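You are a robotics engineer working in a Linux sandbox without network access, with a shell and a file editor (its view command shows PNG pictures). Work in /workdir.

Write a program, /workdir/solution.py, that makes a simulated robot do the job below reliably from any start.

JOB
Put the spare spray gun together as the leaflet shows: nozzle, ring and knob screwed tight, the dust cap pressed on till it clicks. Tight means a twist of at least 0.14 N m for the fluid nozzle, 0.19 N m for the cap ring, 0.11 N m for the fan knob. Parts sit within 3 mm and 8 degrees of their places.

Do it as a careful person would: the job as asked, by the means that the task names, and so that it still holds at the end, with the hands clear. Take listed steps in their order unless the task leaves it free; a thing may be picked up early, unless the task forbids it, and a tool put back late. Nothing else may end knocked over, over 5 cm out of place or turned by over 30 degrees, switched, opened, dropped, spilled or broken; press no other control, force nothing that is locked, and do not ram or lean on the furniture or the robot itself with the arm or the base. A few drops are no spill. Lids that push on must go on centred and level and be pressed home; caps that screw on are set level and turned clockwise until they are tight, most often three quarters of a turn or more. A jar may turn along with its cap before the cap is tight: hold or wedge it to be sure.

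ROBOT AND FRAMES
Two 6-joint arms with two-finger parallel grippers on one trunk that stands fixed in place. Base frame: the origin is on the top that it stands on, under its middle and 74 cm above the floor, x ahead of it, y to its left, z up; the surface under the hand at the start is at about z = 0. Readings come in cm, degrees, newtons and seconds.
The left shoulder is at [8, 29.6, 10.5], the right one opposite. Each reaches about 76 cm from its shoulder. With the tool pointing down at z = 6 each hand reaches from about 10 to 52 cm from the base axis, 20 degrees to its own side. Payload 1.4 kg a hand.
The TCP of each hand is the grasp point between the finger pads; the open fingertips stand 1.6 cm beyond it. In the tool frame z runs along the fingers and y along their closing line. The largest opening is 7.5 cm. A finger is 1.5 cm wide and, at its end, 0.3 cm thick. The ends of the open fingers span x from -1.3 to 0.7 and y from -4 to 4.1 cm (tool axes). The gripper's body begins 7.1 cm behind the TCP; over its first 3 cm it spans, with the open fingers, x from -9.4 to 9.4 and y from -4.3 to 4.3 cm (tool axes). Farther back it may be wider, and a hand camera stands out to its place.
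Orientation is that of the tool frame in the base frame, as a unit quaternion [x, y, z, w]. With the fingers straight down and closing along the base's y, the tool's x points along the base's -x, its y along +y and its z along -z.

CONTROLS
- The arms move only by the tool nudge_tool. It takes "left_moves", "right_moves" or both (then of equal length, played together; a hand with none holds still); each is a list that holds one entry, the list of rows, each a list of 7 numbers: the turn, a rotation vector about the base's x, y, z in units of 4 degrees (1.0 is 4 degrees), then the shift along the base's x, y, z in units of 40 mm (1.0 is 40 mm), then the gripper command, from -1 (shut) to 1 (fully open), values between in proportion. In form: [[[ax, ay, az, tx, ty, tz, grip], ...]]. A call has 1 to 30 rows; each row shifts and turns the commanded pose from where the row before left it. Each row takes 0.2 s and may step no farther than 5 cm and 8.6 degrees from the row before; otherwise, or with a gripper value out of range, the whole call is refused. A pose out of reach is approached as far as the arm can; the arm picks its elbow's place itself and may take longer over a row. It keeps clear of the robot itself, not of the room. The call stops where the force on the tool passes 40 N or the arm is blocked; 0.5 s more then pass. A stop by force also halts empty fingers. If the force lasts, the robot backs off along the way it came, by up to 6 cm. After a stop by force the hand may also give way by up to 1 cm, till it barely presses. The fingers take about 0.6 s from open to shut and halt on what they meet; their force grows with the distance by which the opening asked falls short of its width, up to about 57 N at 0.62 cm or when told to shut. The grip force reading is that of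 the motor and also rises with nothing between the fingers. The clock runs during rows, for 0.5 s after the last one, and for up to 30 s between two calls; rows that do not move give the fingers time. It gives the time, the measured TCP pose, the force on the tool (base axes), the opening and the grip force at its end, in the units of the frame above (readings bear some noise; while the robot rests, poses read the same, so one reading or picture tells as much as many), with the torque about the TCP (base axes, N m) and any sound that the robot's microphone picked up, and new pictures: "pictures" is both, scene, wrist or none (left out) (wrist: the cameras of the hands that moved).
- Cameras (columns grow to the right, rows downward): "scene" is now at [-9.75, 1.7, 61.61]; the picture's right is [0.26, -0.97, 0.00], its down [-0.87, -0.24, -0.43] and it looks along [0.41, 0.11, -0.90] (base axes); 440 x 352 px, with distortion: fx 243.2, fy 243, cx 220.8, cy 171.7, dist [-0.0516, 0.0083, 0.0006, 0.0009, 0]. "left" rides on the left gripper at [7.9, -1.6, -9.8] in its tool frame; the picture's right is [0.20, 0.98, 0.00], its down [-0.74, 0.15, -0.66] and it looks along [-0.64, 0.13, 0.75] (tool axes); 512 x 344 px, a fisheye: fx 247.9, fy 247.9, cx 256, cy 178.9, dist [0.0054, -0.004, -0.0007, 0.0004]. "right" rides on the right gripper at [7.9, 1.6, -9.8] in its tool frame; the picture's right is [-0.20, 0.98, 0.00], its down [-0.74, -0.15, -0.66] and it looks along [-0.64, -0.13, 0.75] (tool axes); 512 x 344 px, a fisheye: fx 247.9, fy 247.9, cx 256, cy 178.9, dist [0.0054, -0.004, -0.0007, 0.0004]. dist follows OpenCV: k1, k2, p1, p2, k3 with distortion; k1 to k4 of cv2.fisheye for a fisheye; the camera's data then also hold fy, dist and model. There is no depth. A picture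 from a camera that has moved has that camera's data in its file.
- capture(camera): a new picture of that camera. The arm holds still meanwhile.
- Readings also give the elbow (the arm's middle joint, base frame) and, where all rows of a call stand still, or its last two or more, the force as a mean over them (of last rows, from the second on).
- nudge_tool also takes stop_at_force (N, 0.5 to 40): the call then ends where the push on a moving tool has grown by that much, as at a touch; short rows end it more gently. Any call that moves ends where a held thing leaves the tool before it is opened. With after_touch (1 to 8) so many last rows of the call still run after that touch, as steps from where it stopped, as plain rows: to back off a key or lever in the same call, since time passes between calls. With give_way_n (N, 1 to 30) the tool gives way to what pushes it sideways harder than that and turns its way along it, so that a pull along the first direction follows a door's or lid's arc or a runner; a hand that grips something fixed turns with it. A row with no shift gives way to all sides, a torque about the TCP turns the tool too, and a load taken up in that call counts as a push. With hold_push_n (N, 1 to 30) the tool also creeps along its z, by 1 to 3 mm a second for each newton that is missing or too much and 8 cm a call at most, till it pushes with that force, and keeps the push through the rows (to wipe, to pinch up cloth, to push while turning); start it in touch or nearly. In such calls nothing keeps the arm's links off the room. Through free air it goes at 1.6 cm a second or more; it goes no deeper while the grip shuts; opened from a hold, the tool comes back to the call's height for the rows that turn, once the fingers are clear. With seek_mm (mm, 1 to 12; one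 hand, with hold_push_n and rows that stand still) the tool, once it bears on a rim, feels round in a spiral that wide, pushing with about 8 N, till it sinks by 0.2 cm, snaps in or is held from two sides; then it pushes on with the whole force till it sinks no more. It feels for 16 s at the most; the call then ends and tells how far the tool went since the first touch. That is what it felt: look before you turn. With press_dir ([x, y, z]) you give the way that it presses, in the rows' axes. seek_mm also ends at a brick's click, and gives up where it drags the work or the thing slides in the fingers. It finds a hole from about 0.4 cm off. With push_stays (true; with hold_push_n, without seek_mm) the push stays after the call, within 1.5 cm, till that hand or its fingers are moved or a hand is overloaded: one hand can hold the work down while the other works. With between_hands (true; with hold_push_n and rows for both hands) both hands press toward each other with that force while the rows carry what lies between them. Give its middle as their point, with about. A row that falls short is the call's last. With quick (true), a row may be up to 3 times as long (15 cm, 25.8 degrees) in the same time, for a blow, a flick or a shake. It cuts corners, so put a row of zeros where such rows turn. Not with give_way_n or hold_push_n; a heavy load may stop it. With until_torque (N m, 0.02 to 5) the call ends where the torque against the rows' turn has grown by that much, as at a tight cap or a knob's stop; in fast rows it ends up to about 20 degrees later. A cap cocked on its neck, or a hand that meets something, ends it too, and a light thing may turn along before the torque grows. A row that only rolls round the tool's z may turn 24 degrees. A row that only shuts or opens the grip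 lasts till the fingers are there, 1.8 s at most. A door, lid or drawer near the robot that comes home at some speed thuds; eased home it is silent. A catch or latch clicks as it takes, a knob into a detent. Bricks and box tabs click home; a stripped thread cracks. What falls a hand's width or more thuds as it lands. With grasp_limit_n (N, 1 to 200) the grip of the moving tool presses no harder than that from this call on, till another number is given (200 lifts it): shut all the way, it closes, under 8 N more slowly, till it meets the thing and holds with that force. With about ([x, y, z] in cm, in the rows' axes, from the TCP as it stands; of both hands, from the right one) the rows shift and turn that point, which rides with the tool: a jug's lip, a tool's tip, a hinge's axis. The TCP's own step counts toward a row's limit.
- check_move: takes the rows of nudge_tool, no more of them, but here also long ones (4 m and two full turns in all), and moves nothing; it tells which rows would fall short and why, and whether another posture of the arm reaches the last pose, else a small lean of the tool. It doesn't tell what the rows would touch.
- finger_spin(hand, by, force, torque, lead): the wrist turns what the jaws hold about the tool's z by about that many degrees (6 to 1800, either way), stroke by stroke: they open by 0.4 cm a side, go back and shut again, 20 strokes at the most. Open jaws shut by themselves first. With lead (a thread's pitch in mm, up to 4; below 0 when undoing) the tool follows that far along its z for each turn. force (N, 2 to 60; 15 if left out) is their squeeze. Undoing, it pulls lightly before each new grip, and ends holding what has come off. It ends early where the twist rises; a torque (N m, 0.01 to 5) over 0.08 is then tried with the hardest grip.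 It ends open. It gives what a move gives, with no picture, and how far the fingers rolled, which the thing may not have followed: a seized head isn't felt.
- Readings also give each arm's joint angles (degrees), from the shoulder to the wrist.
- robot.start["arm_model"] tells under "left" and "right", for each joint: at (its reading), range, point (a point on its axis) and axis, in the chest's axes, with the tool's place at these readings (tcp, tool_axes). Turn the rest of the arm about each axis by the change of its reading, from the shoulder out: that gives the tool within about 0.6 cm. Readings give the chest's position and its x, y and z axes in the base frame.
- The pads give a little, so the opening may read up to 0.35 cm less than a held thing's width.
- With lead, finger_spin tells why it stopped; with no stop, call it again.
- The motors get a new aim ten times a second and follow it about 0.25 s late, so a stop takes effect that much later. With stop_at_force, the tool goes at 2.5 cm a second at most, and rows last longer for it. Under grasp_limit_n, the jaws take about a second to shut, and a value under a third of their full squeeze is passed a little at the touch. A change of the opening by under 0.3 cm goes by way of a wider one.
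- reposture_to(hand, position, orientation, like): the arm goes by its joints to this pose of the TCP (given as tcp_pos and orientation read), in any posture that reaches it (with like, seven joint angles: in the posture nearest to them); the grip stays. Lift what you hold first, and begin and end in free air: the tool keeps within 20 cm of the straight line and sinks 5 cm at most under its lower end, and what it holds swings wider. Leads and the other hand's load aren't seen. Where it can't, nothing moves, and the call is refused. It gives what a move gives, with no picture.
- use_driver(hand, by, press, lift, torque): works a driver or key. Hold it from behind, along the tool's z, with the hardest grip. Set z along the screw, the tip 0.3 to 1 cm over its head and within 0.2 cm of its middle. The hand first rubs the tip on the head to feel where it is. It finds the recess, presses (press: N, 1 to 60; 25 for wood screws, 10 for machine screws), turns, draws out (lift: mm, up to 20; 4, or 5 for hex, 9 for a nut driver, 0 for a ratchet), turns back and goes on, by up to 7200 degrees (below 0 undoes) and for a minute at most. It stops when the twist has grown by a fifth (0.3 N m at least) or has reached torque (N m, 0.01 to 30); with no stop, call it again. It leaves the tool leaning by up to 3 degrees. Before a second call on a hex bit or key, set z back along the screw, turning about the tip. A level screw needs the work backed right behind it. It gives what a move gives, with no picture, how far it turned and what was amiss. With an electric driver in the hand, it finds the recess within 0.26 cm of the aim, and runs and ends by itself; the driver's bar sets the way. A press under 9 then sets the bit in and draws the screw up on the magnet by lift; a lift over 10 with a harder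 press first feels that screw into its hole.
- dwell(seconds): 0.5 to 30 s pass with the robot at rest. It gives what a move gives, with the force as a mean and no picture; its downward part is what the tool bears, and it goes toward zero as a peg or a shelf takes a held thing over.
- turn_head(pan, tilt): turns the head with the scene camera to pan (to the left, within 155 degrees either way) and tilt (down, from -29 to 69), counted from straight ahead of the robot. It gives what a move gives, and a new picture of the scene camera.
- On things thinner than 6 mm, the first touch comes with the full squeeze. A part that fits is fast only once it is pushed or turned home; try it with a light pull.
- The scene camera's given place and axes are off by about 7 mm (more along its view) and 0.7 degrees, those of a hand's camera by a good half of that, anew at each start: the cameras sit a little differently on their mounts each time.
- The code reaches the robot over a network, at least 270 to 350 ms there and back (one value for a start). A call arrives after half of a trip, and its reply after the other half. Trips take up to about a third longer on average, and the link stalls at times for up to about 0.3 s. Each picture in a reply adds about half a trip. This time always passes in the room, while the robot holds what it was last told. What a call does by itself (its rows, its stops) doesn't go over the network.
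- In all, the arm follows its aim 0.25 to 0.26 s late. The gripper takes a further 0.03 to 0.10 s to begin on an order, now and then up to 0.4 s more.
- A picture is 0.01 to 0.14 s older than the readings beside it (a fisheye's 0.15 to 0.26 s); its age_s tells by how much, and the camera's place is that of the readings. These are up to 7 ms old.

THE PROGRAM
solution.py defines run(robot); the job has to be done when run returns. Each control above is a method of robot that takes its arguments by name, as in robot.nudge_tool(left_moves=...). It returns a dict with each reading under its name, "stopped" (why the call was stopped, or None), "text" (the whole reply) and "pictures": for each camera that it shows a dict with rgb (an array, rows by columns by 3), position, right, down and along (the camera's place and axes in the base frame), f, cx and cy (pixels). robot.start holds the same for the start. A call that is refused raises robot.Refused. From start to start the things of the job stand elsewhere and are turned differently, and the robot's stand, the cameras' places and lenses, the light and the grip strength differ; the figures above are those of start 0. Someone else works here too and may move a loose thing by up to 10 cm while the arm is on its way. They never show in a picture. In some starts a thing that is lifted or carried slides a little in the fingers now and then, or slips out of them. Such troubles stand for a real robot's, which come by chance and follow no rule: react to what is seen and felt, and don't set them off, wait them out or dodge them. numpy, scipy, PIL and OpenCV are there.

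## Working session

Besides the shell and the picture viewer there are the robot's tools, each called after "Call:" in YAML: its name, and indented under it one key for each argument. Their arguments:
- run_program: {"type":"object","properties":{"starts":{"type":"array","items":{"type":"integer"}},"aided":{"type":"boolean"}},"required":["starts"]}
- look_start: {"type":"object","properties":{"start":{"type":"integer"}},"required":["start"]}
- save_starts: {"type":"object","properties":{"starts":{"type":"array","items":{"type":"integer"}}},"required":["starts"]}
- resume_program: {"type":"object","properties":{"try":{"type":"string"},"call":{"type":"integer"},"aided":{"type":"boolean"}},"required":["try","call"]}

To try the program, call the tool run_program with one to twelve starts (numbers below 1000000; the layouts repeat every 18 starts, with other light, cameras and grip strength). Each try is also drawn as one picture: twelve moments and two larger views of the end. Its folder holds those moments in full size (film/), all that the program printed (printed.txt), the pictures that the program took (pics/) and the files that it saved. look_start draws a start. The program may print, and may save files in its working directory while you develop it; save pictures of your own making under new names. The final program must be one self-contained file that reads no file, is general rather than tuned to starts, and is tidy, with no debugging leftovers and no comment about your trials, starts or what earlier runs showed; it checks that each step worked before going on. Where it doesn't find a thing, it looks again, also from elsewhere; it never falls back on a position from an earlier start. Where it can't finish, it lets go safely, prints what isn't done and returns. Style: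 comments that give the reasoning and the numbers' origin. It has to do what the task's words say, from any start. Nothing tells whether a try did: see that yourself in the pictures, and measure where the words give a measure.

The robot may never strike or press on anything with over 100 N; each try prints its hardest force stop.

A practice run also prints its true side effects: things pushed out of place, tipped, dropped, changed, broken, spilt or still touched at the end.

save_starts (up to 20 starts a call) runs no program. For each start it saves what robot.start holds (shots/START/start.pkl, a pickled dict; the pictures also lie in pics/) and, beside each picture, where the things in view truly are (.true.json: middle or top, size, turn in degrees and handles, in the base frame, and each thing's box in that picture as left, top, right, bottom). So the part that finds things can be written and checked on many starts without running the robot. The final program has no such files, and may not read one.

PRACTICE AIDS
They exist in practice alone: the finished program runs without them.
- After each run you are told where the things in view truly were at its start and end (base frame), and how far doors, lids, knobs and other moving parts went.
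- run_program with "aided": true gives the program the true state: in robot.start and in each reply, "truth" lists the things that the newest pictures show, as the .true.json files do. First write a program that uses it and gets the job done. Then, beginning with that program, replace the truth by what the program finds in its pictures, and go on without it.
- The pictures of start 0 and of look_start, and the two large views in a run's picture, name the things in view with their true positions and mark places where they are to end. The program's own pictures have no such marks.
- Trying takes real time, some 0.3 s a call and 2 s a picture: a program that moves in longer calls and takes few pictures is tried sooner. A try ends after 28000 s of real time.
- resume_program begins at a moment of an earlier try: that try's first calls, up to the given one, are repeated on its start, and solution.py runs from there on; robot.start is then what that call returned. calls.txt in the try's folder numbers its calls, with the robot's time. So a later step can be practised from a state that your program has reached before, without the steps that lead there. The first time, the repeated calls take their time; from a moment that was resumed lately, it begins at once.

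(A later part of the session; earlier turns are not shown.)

```bash
cd /workdir; ls; cat build.sh; wc -l src/*; ls tmp runs
```

```text
__pycache__
build.sh
pics
runs
shots
solution.py
src
start0
tmp
#!/bin/bash
# usage: build.sh [extra files]
cd /workdir; cat src/[a-y]_*.py "$@" > solution.py; python -m py_compile solution.py && wc -l solution.py
  207 src/a_geom.py
  154 src/b_fit.py
   94 src/c_shapes.py
   51 src/d_parts.py
   91 src/e_kin.py
   72 src/f_room.py
   95 src/g_find.py
  227 src/h_arm.py
  120 src/i_cell.py
 1111 total
runs:
002_start1
003_start7
004_start7
005_start7
006_start7
007_start0
007_start10
007_start17
007_start2
007_start7
007_start9

tmp:
_all.py
a.png
arm0.py
b.png
ba.py
base.py
cam.py
crop.py
dims.py
dry.py
expA.py
g1.pkl
gp.pkl
k1.pkl
k1.py
k10.py
k2.pkl
k2.py
k3.py
k4.py
k5.py
k6.py
k7.py
k8.py
k9.py
k_0_left.png
k_0_right.png
k_10_left.png
k_10_right.png
k_17_left.png
k_17_right.png
k_2_left.png
k_2_right.png
k_7_left.png
k_7_right.png
k_9_left.png
k_9_right.png
kin.py
leaf.txt
logged.py
m0.png
m1.png
mo.py
mont.py
o.txt
t1.py
t10.py
t2.py
t3.py
t4.py
t5.py
t6.py
t6b.py
t7.py
t8.py
t9.py
v.py
```

```bash
cd /workdir; cat src/a_geom.py src/b_fit.py
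```

```text
from functools import lru_cache

import cv2
import numpy as np
from scipy.sparse.csgraph import dijkstra
from scipy.spatial import ConvexHull
from scipy.spatial.distance import cdist
from scipy.spatial.transform import Rotation

X, Y, Z = np.eye(3)


# ---------------------------------------------------------------- poses (4 x 4, cm)

def vec(*values):
    return np.array(values, float)


def unit(v):
    return v / (np.linalg.norm(v, axis=-1, keepdims=True) + 1e-12)


def turn(rotvec_deg):
    return Rotation.from_rotvec(rotvec_deg, degrees=True).as_matrix()


def rotvec(R):
    return Rotation.from_matrix(R[:3, :3]).as_rotvec(degrees=True)


def pose(p=(0, 0, 0), R=np.eye(3)):
    T = np.eye(4)
    T[:3, :3], T[:3, 3] = R, p
    return T


def inv(T):
    return pose(-T[:3, :3].T @ T[:3, 3], T[:3, :3].T)


def apply(T, points):
    return np.asarray(points, float) @ T[:3, :3].T + T[:3, 3]


def shifted(T, d):
    return pose(T[:3, 3] + d, T[:3, :3])


def about(point, rotvec_deg):
    """The motion that turns everything about a point."""
    R = turn(rotvec_deg)
    return pose(point - R @ point, R)


def bearing(v):
    return np.degrees(np.arctan2(v[1], v[0]))


def wrap(angle, period=360.0):
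    return (angle + period / 2) % period - period / 2


def angle_between(a, b):
    return np.degrees(np.arccos(np.clip(unit(a) @ unit(b), -1, 1)))


def swing(a, b):
    """The shortest rotation vector that takes direction a to b."""
    return unit(np.cross(a, b)) * angle_between(a, b)


# ---------------------------------------------------------------- pictures

class Picture:
    """One picture with its lens. T is the camera's pose as the robot reads it."""

    def __init__(self, data):
        u, _, v = np.linalg.svd(np.array([data["right"], data["down"], data["along"]], float).T)
        self.T = pose(data["position"], u @ v)
        self.f = vec(data["f"], data.get("fy", data["f"]))
        self.c = vec(data["cx"], data["cy"])
        self.k = np.array(data["dist"], float)
        self.fisheye = data["model"] == "fisheye"
        self.rgb = np.ascontiguousarray(data["rgb"]).astype(np.float32)
        self.size = vec(*self.rgb.shape[1::-1])

    def project(self, points):
        """Pixels of points that are given in the camera's frame."""
        x, y, z = np.moveaxis(points, -1, 0)
        k = self.k
        if self.fisheye:
            r = np.hypot(x, y) + 1e-12
            t = np.arctan2(r, z)
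            s = np.minimum(t * t, 2.0)
            g = t * (1 + s * (k[0] + s * (k[1] + s * (k[2] + s * k[3])))) / r
            return np.stack([x * g, y * g], -1) * self.f + self.c
        x, y = x / np.maximum(z, 1e-3), y / np.maximum(z, 1e-3)
        s = np.minimum(x * x + y * y, 3.0)
        g = 1 + s * (k[0] + s * (k[1] + s * k[4]))
        return np.stack([x * g + 2 * k[2] * x * y + k[3] * (s + 2 * x * x),
                         y * g + k[2] * (s + 2 * y * y) + 2 * k[3] * x * y], -1) * self.f + self.c

    def rays(self, pixels):
        """Unit rays in the camera's frame: the projection, undone step by step."""
        goal = (np.asarray(pixels, float) - self.c) / self.f
        m = goal.copy()
        for _ in range(3 if self.fisheye else 8):
            r = np.linalg.norm(m, axis=-1, keepdims=True) + 1e-12
            ray = (np.concatenate([m * np.sin(r) / r, np.cos(r)], -1) if self.fisheye
                   else unit(np.concatenate([m, np.ones_like(r)], -1)))
            m = m + goal - (self.project(ray) - self.c) / self.f
        return ray

    def inside(self, pixels, border=3):
        """The fisheye's round frame lies 262 px from the picture's middle."""
        ok = np.all((pixels > border) & (pixels < self.size - 1 - border), -1)
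        return ok & (np.linalg.norm(pixels - self.c, axis=-1) < 255) if self.fisheye else ok

    def sample(self, pixels, image=None):
        image = self.rgb if image is None else image
        grid = pixels.reshape(-1, pixels.shape[-2] if pixels.ndim > 2 else 1, 2).astype(np.float32)
        values = cv2.remap(image, grid, None, cv2.INTER_CUBIC, borderMode=cv2.BORDER_REPLICATE)
        return values.reshape(pixels.shape[:-1] + image.shape[2:])


# ---------------------------------------------------------------- shapes

class Solid:
    """A convex piece of one material. Its outline is traced unless it only hides things."""

    def __init__(self, points, material, traced=True):
        hull = ConvexHull(points)
        self.points = np.asarray(points, float)[hull.vertices]
        self.planes = np.unique(hull.equations.round(5), axis=0)
        self.middle = self.points.mean(0)
        self.radius = np.linalg.norm(self.points - self.middle, axis=1).max()
        self.material, self.traced = material, traced

    def depth(self, eye, rays):
        """How far each ray from the eye goes till it enters; infinite where it misses."""
        out = np.full(len(rays), np.inf)
        near = np.linalg.norm(np.cross(rays, self.middle - eye), axis=1) < self.radius
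        if near.any():
            slope = rays[near] @ self.planes[:, :3].T
            t = -(self.planes[:, :3] @ eye + self.planes[:, 3]) / np.where(np.abs(slope) < 1e-9, 1e-9, slope)
            enter = np.where(slope < -1e-9, t, -np.inf).max(1)
            leave = np.where(slope < -1e-9, np.inf, t).min(1)
            out[near] = np.where((enter < leave) & (enter > 0), enter, np.inf)
        return out

    def outline(self, eye):
        """The corners of the silhouette as the eye sees it, in their order."""
        w = unit(self.middle - eye)
        u = unit(np.cross(w, X if abs(w[0]) < 0.8 else Y))
        d = self.points - eye
        flat = np.stack([d @ u, d @ np.cross(w, u)], -1) / np.maximum(d @ w, 1e-3)[:, None]
        return self.points[cv2.convexHull((1000 * flat).astype(np.float32), returnPoints=False)[:, 0]]


class Mark:
    """A closed line on a flat face: the rim of a hole or of a label."""

    def __init__(self, points, normal, material):
        self.points, self.normal, self.material = np.asarray(points, float), np.asarray(normal, float), material
        self.middle = self.points.mean(0)


def circle(radius, z, n=40, at=(0, 0)):
    a = np.arange(n) * 2 * np.pi / n
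    return np.stack([at[0] + radius * np.cos(a), at[1] + radius * np.sin(a), np.full(n, z)], -1)


def lathe(profile, material, n=40, at=(0, 0), traced=True):
    """A turned piece from its (radius, height) corners."""
    return Solid(np.vstack([circle(r, z, n, at) for r, z in profile]), material, traced)


def block(xs, ys, zs, material, bevel=0.0, traced=True):
    """A box whose edges are rounded with the given radius."""
    round_ = np.unique(unit(vec(*np.ndindex(3, 3, 3))[1:]).round(6), axis=0) if bevel else np.zeros((1, 3))
    low, high = np.array([xs, ys, zs], float).T
    corners = [np.where(side, high - bevel, low + bevel) + bevel * round_ * np.where(side, 1, -1)
               for side in np.ndindex(2, 2, 2)]
    return Solid(np.vstack(corners), material, traced)


def box(xs, ys, zs, frame=np.eye(4)):
    """An obstacle: its pose, its half sizes, and a radius that is added sideways."""
    low, high = np.array([xs, ys, zs], float).T
    return frame @ pose((low + high) / 2), (high - low) / 2, 0.0


def pillar(radius, zs, at=(0, 0)):
    return pose((at[0], at[1], np.mean(zs))), vec(0, 0, (zs[1] - zs[0]) / 2), radius


def first_hit(scene, rays):
    """Depth, and piece, that each ray meets first. A scene lists (pieces, pose in the camera's frame)."""
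    depth, hit = np.full(len(rays), np.inf), np.full(len(rays), None)
    for pieces, T in scene:
        eye, local = inv(T)[:3, 3], rays @ T[:3, :3]
        for piece in pieces:
            if isinstance(piece, Solid):
                d = piece.depth(eye, local)
                hit[d < depth] = piece
                depth = np.minimum(depth, d)
    return depth, hit


# ---------------------------------------------------------------- fitting shapes to edges

class Contour:
    """Points along the visible edges of a shape, with their outward normals in the picture."""

    def __init__(self, picture, pieces, T, others=(), spacing=2.5):
        eye = inv(T)[:3, 3]
        points, tangents, owners = [np.zeros((0, 3))], [np.zeros((0, 3))], []
        for piece in pieces:
            if isinstance(piece, Solid):
                if not piece.traced:
                    continue
                corners = piece.outline(eye)
            elif unit(eye - piece.middle) @ piece.normal > 0.2:
                corners = piece.points
            else:
                continue
            corners = np.vstack([corners, corners[:1]])
            rays = unit(corners - eye)
            along = np.r_[0, np.cumsum(np.linalg.norm(np.diff(rays, axis=0), axis=1))] * picture.f[0]
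            at = np.arange(spacing / 2, along[-1], spacing)
            i = np.searchsorted(along, at) - 1
            step = corners[i + 1] - corners[i]
            points.append(corners[i] + step * ((at - along[i]) / (along[i + 1] - along[i]))[:, None])
            outward = np.cross(rays[0], rays[1]) @ (piece.middle - eye) < 0
            tangents.append(unit(step) * (1 if outward else -1))
            owners += [piece] * len(at)
        points, tangents, owners = np.vstack(points), np.vstack(tangents), np.array(owners, object)
        seen = apply(T, points)
        pixels = picture.project(seen)
        t = unit(picture.project(apply(T, points + 0.01 * tangents)) - pixels)
        normals = np.stack([-t[:, 1], t[:, 0]], -1)
        # An edge counts where its own piece shows just inside it, and other material just outside.
        scene = [(pieces, T), *others]
        distance = np.linalg.norm(seen, axis=1)
        inner_depth, inner = first_hit(scene, picture.rays(pixels - 0.8 * normals))
        outer_depth, outer = first_hit(scene, picture.rays(pixels + 1.8 * normals))
        keep = picture.inside(pixels)
        for i, piece in enumerate(owners):
            if isinstance(piece, Solid):
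                keep[i] &= inner[i] is piece and outer_depth[i] > distance[i] - 0.6
                keep[i] &= outer[i] is None or outer[i].material != piece.material
            else:
                keep[i] &= min(inner_depth[i], outer_depth[i]) > distance[i] - 0.6
        self.points, self.pixels, self.normals = points[keep], pixels[keep], normals[keep]
        self.owners = owners[keep]
        self.materials = np.array([piece.material for piece in self.owners], str)


def edges_along(picture, contour, reach):
    """The four strongest colour steps within reach of each point: offsets (px) and strengths (0 to 1)."""
    steps = np.arange(-reach - 1.5, reach + 1.51, 0.5)
    n = contour.normals[:, None]
    line = contour.pixels[:, None] + steps[:, None] * n
    colours = sum(picture.sample(line + side * n[..., ::-1] * (1, -1)) for side in (-0.9, 0, 0.9)) / 3
    # Steps are judged against the local brightness, so that shade does not hide an edge.
    slope = np.linalg.norm(colours[:, 3:] + colours[:, 2:-1] - colours[:, 1:-2] - colours[:, :-3], axis=-1) / 2
    a, b, c = slope[:, :-2], slope[:, 1:-1], slope[:, 2:]
    offset = (steps[2:-3] + 0.25) + 0.25 * (a - c) / np.minimum(a - 2 * b + c, -1e-6)
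    level = b / (9 + 0.04 * colours[:, 2:-3].mean(-1))
    strength = np.where((b > a) & (b >= c), level ** 2 / (1 + level ** 2), 0)
    strength *= np.minimum(1, 1.8 * b / (b.max(1, keepdims=True) + 1e-6)) ** 0.5
    best = np.argsort(-strength, axis=1)[:, :4]
    return np.take_along_axis(offset, best, 1), np.take_along_axis(strength, best, 1)


def match_edges(offsets, strengths, expected, width):
    """For each point the likeliest edge near its expected offset, and how much to trust it."""
    likely = strengths * np.exp(-0.5 * ((offsets - expected[:, None]) / width) ** 2)
    pick = likely.argmax(1)[:, None]
    top = np.take_along_axis(likely, pick, 1)[:, 0]
    trust = top * top / (likely.sum(1) + 0.08) / (top + 0.25)
    return np.take_along_axis(offsets, pick, 1)[:, 0], trust


def pixel_jacobian(picture, contour, T, pivot):
    """Pixels along each normal for a shift (cm) and a turn (degrees) about the pivot, in the shape's axes."""
    seen = apply(T, contour.points)
    by_shift = np.stack([((picture.project(seen + 0.01 * T[:3, i]) - contour.pixels) * contour.normals).sum(1)
                         for i in range(3)], -1) / 0.01
    return np.hstack([by_shift, np.radians(np.cross(contour.points - pivot, by_shift))])


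def moved(T, step, pivot):
    return T @ pose(step[:3]) @ about(pivot, step[3:])


def difference(T0, T, pivot):
    D = inv(T0) @ T
    return np.r_[apply(D, pivot) - pivot, rotvec(D)]


class Fit:
    """The pose of a shape in a picture that best lays its edges on the picture's.

    spread: how far the pose may be from the prior (three shifts in cm, three turns in degrees).
    support: the share of the outline that lies on an edge; cov: the uncertainty that remains."""

    def __init__(self, picture, pieces, prior, spread, others=(), pivot=(0, 0, 0), start=None, reach=6):
        pivot = np.asarray(pivot, float)
        spread = np.asarray(spread, float)
        stiffness = np.linalg.inv(spread) if spread.ndim == 2 else np.diag(1 / spread ** 2)
        self.T = prior if start is None else start
        self.support, self.count, self.cov = 0.0, 0, np.linalg.inv(stiffness)
        for reach, widths in ((reach, np.geomspace(reach / 2, 1.2, 6)), (3, (1.2, 1, 0.8)), (2, (0.8, 0.7, 0.7))):
            self.contour = Contour(picture, pieces, self.T, others)
            if len(self.contour.points) < 12:
                self.support = 0.0
                return
            offsets, strengths = edges_along(picture, self.contour, reach)
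            J = pixel_jacobian(picture, self.contour, self.T, pivot)
            off, step = difference(prior, self.T, pivot), np.zeros(6)
            for width in np.repeat(widths, 2):
                found, trust = match_edges(offsets, strengths, J @ step, width)
                # Neighbouring points err alike, so each counts as if it were good to 1 px only.
                H = (J.T * trust) @ J + stiffness
                step = np.linalg.solve(H, J.T @ (trust * found) - stiffness @ off)
            self.T = moved(self.T, step, pivot)
        self.errors, self.trust = found - J @ step, trust
        self.support, self.count, self.cov = float(np.mean(np.minimum(trust / 0.5, 1))), len(trust), np.linalg.inv(H)


def slide_to_edges(picture, pieces, T, others=(), reach=24, likeness=None):
    """The pose turned about the camera to where the outline meets most edges: a start for Fit.

    likeness maps a material to a picture of how well each pixel suits it."""
    contour = Contour(picture, pieces, T, others, spacing=3.5)
    if len(contour.points) < 12:
        return T
    soft = cv2.GaussianBlur(picture.rgb, (0, 0), 1.0)
    scale = 9 + 0.04 * soft.mean(-1, keepdims=True)
    gx, gy = (cv2.Sobel(soft, cv2.CV_32F, *d, ksize=3) / 4 / scale for d in ((1, 0), (0, 1)))
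    pad = reach + 4
    side = 2 * reach + 1
    gx, gy = (np.pad(g, ((pad, pad), (pad, pad), (0, 0))) for g in (gx, gy))
    likeness = {name: np.pad(image, pad) for name, image in (likeness or {}).items()}
    score = np.zeros((side, side))

    def window(image, pixel):
        u, v = np.rint(pixel).astype(int) + 4
        return image[v:v + side, u:u + side]

    for pixel, n, material in zip(contour.pixels, contour.normals, contour.materials):
        level = ((window(gx, pixel) * n[0] + window(gy, pixel) * n[1]) ** 2).sum(-1)
        score += level / (1 + level)
        if material in likeness:
            score += window(likeness[material], pixel - 2.5 * n) - window(likeness[material], pixel + 2.5 * n)
    shifts = np.moveaxis(np.mgrid[-reach:reach + 1, -reach:reach + 1], 0, -1)[..., ::-1]
    score *= 1 - 0.1 * (shifts ** 2).sum(-1) / reach ** 2
    shift = shifts[np.unravel_index(score.argmax(), score.shape)]
    middle = contour.pixels.mean(0)
    return pose(R=turn(swing(picture.rays(middle), picture.rays(middle + shift)))) @ T
```

```bash
cd /workdir; cat src/c_shapes.py src/d_parts.py src/e_kin.py
```

```text
# ---------------------------------------------------------------- the hand

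def nominal_mount(side):
    """The hand camera's pose in the tool's frame, as the robot's description gives it."""
    s = 1 if side == "left" else -1
    right, along = unit(vec(0.203 * s, 0.979, 0)), unit(vec(-0.643, 0.1333 * s, 0.754))
    down = unit(np.cross(along, right))
    return pose((7.88, -1.6 * s, -9.77), np.array([np.cross(down, along), down, along]).T)


@lru_cache
def fingers(gap):
    """The two blades in the tool's frame; sizes are from their outlines in the hand cameras."""
    pieces = []
    for side in (1, -1):
        def section(z, front, back, inner, outer, back_outer):
            return [(x, side * (gap / 2 + y), z)
                    for x, y in ((front, inner), (front, outer), (back, inner), (back, back_outer))]
        tip = section(1.6, 0.4, -0.62, 0.03, 0.16, 0.16) + section(1.3, 0.7, -0.84, 0.03, 0.2, 0.17)
        bend = section(-1.17, 0.7, -2.66, 0.0, 0.62, 0.3)
        root = section(-4.3, 0.7, -4.96, 0.15, 1.84, 0.6)
        pieces += [Solid(tip + bend, "finger"), Solid(bend + root, "finger")]
    return pieces + [block((-9.4, 1), (-7, 7), (-10, -3.8), "finger", traced=False)]


def hand_balls(gap, camera):
    """Balls (x, y, z, radius) that cover the blades, the slides, the motor and the camera on its rod."""
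    blade = [(0.2, 0.1, 1.3, 0.3), (-0.5, 0.1, 1.2, 0.3), (0.2, 0.2, 0, 0.45), (-1.3, 0.2, 0, 0.45),
             (0.1, 0.4, -1.5, 0.6), (-2.3, 0.3, -1.5, 0.6), (0, 0.8, -3, 0.8), (-3.3, 0.6, -3, 0.8),
             (-0.2, 1.2, -5, 1.2), (-2.6, 1.2, -5, 1.2), (-5, 1, -5, 1.2),
             (-0.4, 1.2, -7, 1.4), (-3, 1.2, -7, 1.4), (-5.8, 1.2, -7, 1.4), (-8.6, 0.8, -7, 1.3)]
    balls = [(x, side * (gap / 2 + y), z, r) for x, y, z, r in blade for side in (1, -1)]
    balls += [(x, y, -8.6, 1.9) for x in (-8, -5.5, -3, -0.6) for y in (-2.7, 0, 2.7)]
    balls += [(-4.4, 0, z, 3.3) for z in (-12, -15, -18)] + [(-8.4, 0, -11, 1.8)]
    balls += [(x, camera[1], -11.5, 0.9) for x in (1, 3, 5, 7)]
    return np.array(balls + [(*(camera + (1.0, 0, -1.1)), 2.3)])


# ---------------------------------------------------------------- the gun and the leaflet

# The gun's frame: z up its axis from the table, x away from the labels, the FAN arm along -y.
# All sizes were measured by fitting these shapes to hand-camera pictures from many sides.
HEAD_TOP, POST_TOP, NEEDLE_TOP = 15.2, 17.2, 18.3
STUD, ARM_TOP, STUD_TOP = vec(0, -6.7, 0), 12.0, 13.2


def label(x, ys, zs):
    return Mark([(x, ys[0], zs[0]), (x, ys[1], zs[0]), (x, ys[1], zs[1]), (x, ys[0], zs[1])], -X, "label")


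GUN = [block((-4.5, 4.5), (-6, 6), (0, 0.65), "iron", 0.08),
       block((-3.2, 3.2), (-3.4, 3.4), (0, 4.75), "iron", 0.4),
       lathe([(2.08, 4.7), (2.08, 7.8)], "black"),
       block((-2.61, 2.61), (-2.61, 2.61), (7.8, 13.2), "brass", 0.28),
       lathe([(1.89, 13.2), (1.89, HEAD_TOP)], "steel"),
       lathe([(0.46, HEAD_TOP), (0.46, POST_TOP)], "steel", 16),
       lathe([(0.1, POST_TOP), (0.1, NEEDLE_TOP)], "steel", 8, traced=False),
       block((-1.4, 1.4), (-8.05, -2.3), (9.2, ARM_TOP), "steel", 0.2),
       lathe([(0.32, ARM_TOP), (0.32, STUD_TOP)], "steel", 12, at=STUD),
       block((2.6, 4.2), (-1.9, 1.9), (9, 12.5), "pipes", traced=False),
       label(-2.63, (-2, 2), (9.9, 11.08))]
GUN_ROOM = [box((-4.5, 4.5), (-6, 6), (0, 1)), box((-3.5, 3.5), (-3.5, 3.5), (0, 4.8)), pillar(2.2, (4, 8)),
            box((-2.7, 4.4), (-2.7, 2.7), (7.8, 13.2)), box((-1.5, 1.5), (-8.1, 0), (9.2, ARM_TOP)),
            pillar(0.35, (ARM_TOP, STUD_TOP), STUD), pillar(1.9, (13, HEAD_TOP)), pillar(0.5, (15, NEEDLE_TOP))]

# The leaflet's frame: x along its lower edge, y toward its back. The sheet is 42 x 30 cm and leans
# by 30 degrees on a foot. Its print, from dark (#) to blank (.), is what the search looks for.
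LEAFLET = Solid([(x, y, z) for x in (-21, 21) for y, z in ((-9.65, 0), (5.5, 26.5), (6, 26.5), (9.65, 0))], "paper")
LEAFLET_ROOM = [box((-21, 21), (0, 30.6), (-0.4, 0), pose((0, -9.65, 0), turn(X * 60))),
                box((-21, 21), (-1, 9.7), (0, 14))]
LEAFLET_PRINT = (
    ".+.+++.++..+.+++.++..++.++................",
    ".+++.+++++.+++++++...+++++................",
    ".+.......#....+#+#.....+.#....+++#....+#+.",
    ".+.......+...+++++...+...+...+++++...++#+.",
    "...+#+....................................",
    "...###++..................................",
    "...###++...+##......+.......#+......##....",
    "..+####.....+.......+.......+.......#+....",
    ".+######...+++.....+##......++......++....",
    "...++++...++#+++...+##+....+##+....+#++...",
    ".........++++++++.+++++++.+++++....++++++.",
    ".#....##+#....##+#....##+........+++.+++..",
    ".+...++++....+++.+...+.+...+#+............",
    ".................+.........+##............",
    "...+#+......++...+..+......###+#+######+..",
    "...###+....+##...#..#+.....###+#+#####+#+.",
    "...+##......#+...++.+.....+####..######+..",
    "...+##+....+##...+++++...+######..........",
    "..+#+++++..+##+..+++++....+++##...........",
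    "+++++++++.++++++++++.+++++++++++++++++++++",
)


# ---------------------------------------------------------------- the parts

class Part:
    """A part to fit. Its frame has z up its axis from the middle of its underside.

    width: what the fingers close on; tip: how far over the underside the fingertips should end;
    seat: where it ends on the gun; clear: the height from which it may be lowered;
    mouth: the height at which it meets the narrow fit; period: the turn after which it looks the same."""

    def __init__(self, name, colour, pieces, width, tip, seat, clear, mouth, period=0, tight=0.0, stands_at=0.0):
        self.name, self.colour, self.pieces, self.width, self.tip = name, colour, pieces, width, tip
        self.seat, self.clear, self.mouth, self.period = np.asarray(seat, float), clear, mouth, period
        self.tight, self.stands_at = tight, stands_at
        points = np.vstack([piece.points for piece in pieces])
        self.radius, self.height = np.hypot(*points[:, :2].T).max(), points[:, 2].max()
        self.middle = Z * self.height / 2
        self.room = [pillar(self.radius, (0, self.height))]


def drum(radius, low, high, material, chamfer=0.04):
    return lathe([(radius - 0.03, low), (radius, low + 0.03), (radius, high - chamfer), (radius - chamfer, high)],
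                 material)


def hole(radius, z):
    return Mark(circle(radius, z, 20), Z, "hole")


def hexagon(flats, low, high, material):
    """Two of its flats face along x."""
    return Solid(np.vstack([circle(flats / np.sqrt(3), z, 6) for z in (low, high)]) @ turn(Z * 30), material)


BAFFLE = Part("air baffle", "blue", [drum(1.75, 0, 0.8, "blue"), hole(0.55, 0.8)],
              width=3.5, tip=-0.1, seat=Z * HEAD_TOP, clear=NEEDLE_TOP, mouth=POST_TOP, stands_at=1.8)
SEAL = Part("nozzle seal", "white", [drum(1.0, 0, 0.4, "white"), hole(0.54, 0.4)],
            width=2.0, tip=-0.25, seat=Z * 16.0, clear=NEEDLE_TOP, mouth=POST_TOP, stands_at=1.8)
NOZZLE = Part("fluid nozzle", "grey", [hexagon(1.9, 0, 0.95, "grey"), lathe([(0.9, 0.95), (0.33, 2.2)], "grey", 20)],
              width=1.9, tip=0.15, seat=Z * 16.4, clear=NEEDLE_TOP, mouth=POST_TOP, period=60, tight=0.14)
AIR_CAP = Part("air cap", "red", [drum(1.8, 0, 0.25, "red"), drum(1.5, 0.25, 2.7, "red", 0.08), hole(0.55, 2.7),
                                  *(block((x - 0.22, x + 0.22), (-0.33, 0.33), (2.6, 3.6), "red") for x in (-1.17, 1.17))],
               width=3.0, tip=1.0, seat=Z * 16.0, clear=18.6, mouth=17.3, period=180)
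RING = Part("cap ring", "black", [drum(2.4, 0, 2.8, "black", 0.2), hole(1.6, 2.8)],
            width=4.8, tip=0.9, seat=Z * 14.0, clear=19.6, mouth=HEAD_TOP, tight=0.19)
DUST_CAP = Part("dust cap", "yellow", [drum(1.85, 0, 3.45, "yellow", 0.15)],
                width=3.7, tip=1.5, seat=Z * 17.1, clear=19.6, mouth=18.7)
KNOB = Part("fan knob", "gold", [drum(0.7, 0, 0.8, "gold"), drum(1.2, 0.8, 2.2, "gold", 0.2)],
            width=2.4, tip=0.8, seat=STUD + Z * ARM_TOP, clear=STUD_TOP, mouth=STUD_TOP, tight=0.11)
PARTS = [BAFFLE, SEAL, NOZZLE, AIR_CAP, RING, DUST_CAP, KNOB]      # the leaflet's order


# ---------------------------------------------------------------- kinematics

def hand_axes(heading, pitch):
    """The tool's axes when it leans forward by pitch from straight down, facing that heading."""
    return turn(Z * heading) @ turn(Y * (180 - pitch))


class Chain:
    """One arm's six joints (degrees), for many postures at once."""

    JOINTS = [0, 1, 3, 4, 5, 6]     # the third entry of the robot's lists is no joint

    def __init__(self, start, side):
        model = start["arm_model"][side]
        chest = pose(start["chest position"], np.array(start["chest axes"], float).T)
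        self.at = np.array(model["at"], float)[self.JOINTS]
        self.low, self.high = np.array(model["range"], float)[self.JOINTS].T
        self.points = apply(chest, model["point"])[self.JOINTS]
        self.axes = unit(np.array(model["axis"], float)[self.JOINTS] @ chest[:3, :3].T)
        u, _, v = np.linalg.svd(np.array(model["tool_axes"], float).T)
        self.tool = chest @ pose(model["tcp"], u @ v)
        self.base = self.points[0] * (1, 1, 0)
        self.cross = np.cross(np.eye(3)[None], self.axes[:, None])

    def forward(self, q):
        """Tool poses, and each joint's point and axis."""
        a = np.radians(np.atleast_2d(q) - self.at)[..., None, None]
        turns = np.eye(3) + np.sin(a) * self.cross + (1 - np.cos(a)) * (self.cross @ self.cross)
        R, t = np.tile(np.eye(3), (len(a), 1, 1)), np.zeros((len(a), 3))
        points, axes = [], []
        for i, (point, axis) in enumerate(zip(self.points, self.axes)):
            points.append(R @ point + t)
            axes.append(R @ axis)
            R = R @ turns[:, i]
            t = points[-1] - R @ point
        T = np.tile(np.eye(4), (len(a), 1, 1))
        T[:, :3, :3], T[:, :3, 3] = R, t
        return T @ self.tool, np.stack(points, 1), np.stack(axes, 1)

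    def jacobian(self, q):
        """The tool's shift (cm) and turn (degrees) for a degree of each joint."""
        T, points, axes = self.forward(q)
        return T, np.concatenate([np.radians(np.cross(axes, T[:, None, :3, 3] - points)), axes], 2).transpose(0, 2, 1)

    def inverse(self, poses, seed=None):
        """Postures for these tool poses, and whether each was reached; the joints' ends are not heeded."""
        poses = np.asarray(poses).reshape(-1, 4, 4)
        if seed is None:
            q = np.tile(vec(0, 25, 80, 60, 90, 0), (len(poses), 1))
            wrist = poses[:, :3] @ vec(-4.4, 0, -16.5, 1)
            out = bearing((wrist - self.base).T)
            q[:, 0] = self.at[0] + self.axes[0, 2] * (out - bearing(self.points[4] - self.base))
            q[:, 5] = np.sign(self.axes[5] @ self.tool[:3, 2]) * wrap(out + 90 - bearing(poses[:, :2, 1].T))
        else:
            q = np.broadcast_to(seed, (len(poses), 6)).astype(float)
        weight = vec(1, 1, 1, 0.3, 0.3, 0.3)
        for _ in range(25):
            T, J = self.jacobian(q)
            turns = Rotation.from_matrix(poses[:, :3, :3] @ T[:, :3, :3].transpose(0, 2, 1)).as_rotvec(degrees=True)
            error = np.hstack([poses[:, :3, 3] - T[:, :3, 3], turns]) * weight
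            if np.abs(error).max() < 1e-3:
                break
            J = J * weight[:, None]
            Jt = J.transpose(0, 2, 1)
            step = np.linalg.solve(Jt @ J + 1e-4 * np.eye(6), Jt @ error[..., None])[..., 0]
            q = q + step * np.minimum(1, 25 / (np.abs(step).max(1, keepdims=True) + 1e-9))
        return q, np.abs(error).max(1) < 0.02

    def posture(self, joints, T):
        """The joints' readings (in steps of 0.1 degrees), refined by the finer reading of the tool's pose."""
        q = np.array(joints, float)[self.JOINTS]
        (model,), (J,) = self.jacobian(q)
        error = np.r_[T[:3, 3] - model[:3, 3], rotvec(T[:3, :3] @ model[:3, :3].T)]
        weighted = J.T / vec(0.006, 0.006, 0.006, 0.035, 0.035, 0.035) ** 2
        return q + np.linalg.solve(weighted @ J + np.eye(6) / 0.03 ** 2, weighted @ error)

    def links(self, q):
        """The base, upper arm, forearm and wrist as rods: (one end, other end, radius)."""
        _, p, axes = self.forward(q)
        foot = np.broadcast_to(self.base, p[:, 0].shape)
        return [(foot, p[:, 1], 5.0), (p[:, 1], p[:, 2], 4.6), (p[:, 2], p[:, 3], 5.0),
                (p[:, 4] - 4 * axes[:, 4] * np.sign(((p[:, 4] - p[:, 5]) * axes[:, 4]).sum(1))[:, None], p[:, 4], 4.0)]


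def rod_distance(points, a, b):
    """Distance of points (postures x points x 3) from rods (postures x 3)."""
    d, ab = points - a[:, None], (b - a)[:, None]
    t = np.clip((d * ab).sum(-1) / (ab * ab).sum(-1), 0, 1)
    return np.linalg.norm(d - t[..., None] * ab, axis=-1)
```

```bash
cd /workdir; cat src/f_room.py src/g_find.py
```

```text
# ---------------------------------------------------------------- keeping clear

class Room:
    """The table and all that stands on it, as boxes and upright cylinders."""

    def __init__(self):
        self.things = {}

    def put(self, name, obstacles, T=np.eye(4)):
        self.things[name] = [(inv(T @ place), half, radius) for place, half, radius in obstacles]

    def distance(self, points, skip=()):
        points = points.astype(np.float32)
        best = np.full(points.shape[:-1], 99.0) if "table" in skip else points[..., 2].copy()
        for name, obstacles in self.things.items():
            for view, half, radius in obstacles if name not in skip else ():
                view = view.astype(np.float32)
                x, y, z = np.moveaxis(np.abs(points @ view[:3, :3].T + view[:3, 3]) - half.astype(np.float32), -1, 0)
                side = np.hypot(np.maximum(x, 0), np.maximum(y, 0)) + np.minimum(np.maximum(x, y), 0) - radius
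                d = np.hypot(np.maximum(side, 0), np.maximum(z, 0)) + np.minimum(np.maximum(side, z), 0)
                best = np.minimum(best, d)
        return best


# Degrees of each joint that move the hand about as far as one row may (4 cm or 8 degrees).
STRIDE = vec(5.5, 5.5, 6.5, 8, 8, 8)


def between(a, b, fineness=1.0):
    """Postures on the straight way from a to b, without a."""
    n = max(1, int(np.ceil(np.linalg.norm((b - a) / STRIDE) * fineness)))
    return np.linspace(a, b, n + 1)[1:]


def route(clearance, start, goal, low, high, margin):
    """The corners of a short way between two postures, or None: a roadmap whose edges are checked on demand.

    Near an end that is itself closer than the margin to something, the way only has to get no closer."""
    ends = np.array([start, goal])
    at_ends = np.minimum(clearance(ends), margin) - 0.2

    def free(postures):
        away = np.linalg.norm((postures[:, None] - ends) / STRIDE, axis=2)
        return clearance(postures) >= np.minimum((at_ends + 0.7 * np.maximum(away - 0.5, 0)).min(1), margin)

    if free(between(start, goal, 3)).all():
        return ends
    random = np.random.default_rng(0)
    for count, spread in ((200, 3), (500, 5), (900, 8)):
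        along = np.clip(random.uniform(-0.3, 1.3, (count, 1)), 0, 1)
        nodes = start + along * (goal - start) + random.normal(size=(count, 6)) * STRIDE * spread * random.uniform(0.2, 1, (count, 1))
        nodes = np.clip(nodes, low + 3, high - 3)
        nodes = np.vstack([ends, nodes[free(nodes)]])
        cost = np.linalg.norm((nodes[:, None] - nodes) / STRIDE, axis=2) + 1.5
        checked = set()
        for _ in range(count):
            lengths, before = dijkstra(cost, indices=0, return_predecessors=True)
            if np.isinf(lengths[1]):
                break
            path = [1]
            while path[0]:
                path.insert(0, before[path[0]])
            for i, j in zip(path, path[1:]):
                if (i, j) not in checked and not free(between(nodes[i], nodes[j], 3)).all():
                    cost[i, j] = cost[j, i] = 0
                    break
                checked.add((i, j))
            else:
                return nodes[path]
    return None


# ---------------------------------------------------------------- finding things

def on_table(x, y, heading):
    return pose((x, y, 0), turn(Z * heading))


def onto_plane(picture, camera, pixels, z):
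    """Where the rays of these pixels meet the level plane at height z."""
    rays = picture.rays(pixels) @ camera[:3, :3].T
    return camera[:3, 3] + rays * ((z - camera[2, 3]) / np.minimum(rays[..., 2], -1e-3))[..., None]


def brass_likeness(picture):
    r, g, b = np.moveaxis(cv2.GaussianBlur(picture.rgb, (0, 0), 0.8), -1, 0)
    warm = (r + g) / 2
    return np.clip(((warm - b) / (warm + 10) - 0.22) / 0.15, 0, 1) * (g > 0.65 * r)


def placed_points(points, places):
    """Points of a thing, for many places (x, y, heading) on the table."""
    c, s = (f(np.radians(places[:, 2:])) for f in (np.cos, np.sin))
    x, y, z = points.T
    return np.stack([places[:, :1] + c * x - s * y, places[:, 1:2] + s * x + c * y, np.tile(z, (len(places), 1))], -1)


def grid(*ranges):
    return np.stack(np.meshgrid(*[np.arange(*r) for r in ranges], indexing="ij"), -1).reshape(-1, len(ranges))


def find_leaflet(picture, camera, hidden):
    """The leaflet's pose and how well its print correlates there. hidden marks the robot's pixels."""
    shade = np.array([["#+.".index(c) for c in row] for row in LEAFLET_PRINT], np.float32)
    row, column = np.indices(shade.shape)
    up = 30.4 - 1.5 * (row + 0.5)
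    face = np.stack([column - 20.5, -9.65 + 0.5 * up, 0.866 * up], -1)
    view = inv(camera)

    def scores(places, blur, stride):
        grey = cv2.GaussianBlur(picture.rgb.mean(-1), (0, 0), blur)
        model = cv2.GaussianBlur(shade, (0, 0), blur / 3)[::stride, ::2].ravel()
        pixels = picture.project(apply(view, placed_points(face[::stride, ::2].reshape(-1, 3), places)))
        u, v = np.moveaxis(np.clip(np.rint(pixels), 0, picture.size - 1).astype(int), -1, 0)
        seen = picture.inside(pixels, 0) & ~hidden[v, u]
        n = seen.sum(1, keepdims=True) + 1e-6
        a, b = ((w - (w * seen).sum(1, keepdims=True) / n) * seen for w in (grey[v, u], model))
        return (a * b).sum(1) / np.sqrt((a * a).sum(1) * (b * b).sum(1) + 1e-6) * (n[:, 0] / len(model)) ** 0.3

    places = grid((30, 80, 2.0), (-50, 60, 2.0), (-150, -20, 6.0))
    coarse = np.concatenate([scores(chunk, 3.5, 2) for chunk in np.array_split(places, 20)])
    best = (-1, None)
    for place in places[np.argsort(-coarse)[:8]]:
        for step, blur in ((1, 2.2), (0.5, 1.2), (0.25, 1.2)):
            near = place + grid((-2, 3), (-2, 3), (-2, 3)) * vec(1, 1, 2) * step
            score = scores(near, blur, 1)
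            place = near[score.argmax()]
        best = max(best, (score.max(), place), key=lambda found: found[0])
    return on_table(*best[1]), best[0]


def find_gun(picture, camera, hidden):
    """The gun's pose and the support of its outline: it is sought under each patch of brass colour."""
    brass = brass_likeness(picture) * ~hidden
    count, _, stats, middles = cv2.connectedComponentsWithStats((brass > 0.5).astype(np.uint8))
    grey = picture.rgb.mean(-1)
    likeness = {"brass": brass, "iron": np.clip(2.2 - 2.2 * grey / np.median(grey), 0, 1)}
    view, best = inv(camera), (None, 0.0)
    for i in np.argsort(-stats[1:, cv2.CC_STAT_AREA])[:4] + 1:
        spot = onto_plane(picture, camera, middles[i], 10.5)
        for heading in range(-90, 121, 15):
            prior = view @ on_table(*spot[:2], heading)
            start = slide_to_edges(picture, GUN, prior, reach=5, likeness=likeness)
            fit = Fit(picture, GUN, prior, (2, 2, 0.8, 0.7, 0.7, 10), start=start, reach=4)
            brass_edge = fit.contour.materials == "brass"
            inside = picture.sample(fit.contour.pixels - 2 * fit.contour.normals, brass)[brass_edge]
            score = fit.support * (0.5 + 0.5 * min(1, 2 * inside.sum() / max(len(inside), 1)))
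            if score > best[1]:
                T = camera @ fit.T
                best = on_table(T[0, 3], T[1, 3], bearing(T[:, 0])), score
    return best


def covered(picture, T, pieces, grow=0):
    """The pixels of a shape whose pose in the camera's frame is T."""
    mask = np.zeros(picture.rgb.shape[:2], np.uint8)
    for piece in pieces:
        corners = piece.outline(inv(T)[:3, 3]) if isinstance(piece, Solid) else piece.points
        if len(corners) < 16:
            corners = np.linspace(corners, np.roll(corners, -1, 0), 6, endpoint=False, axis=1).reshape(-1, 3)
        seen = apply(T, corners)
        pixels = np.rint(picture.project(seen[seen[:, 2] > -0.3 * np.linalg.norm(seen, axis=1)])).astype(np.int32)
        if len(pixels) > 2:
            cv2.fillPoly(mask, [pixels], 1)
    return cv2.dilate(mask, np.ones((2 * grow + 1,) * 2)) > 0
```

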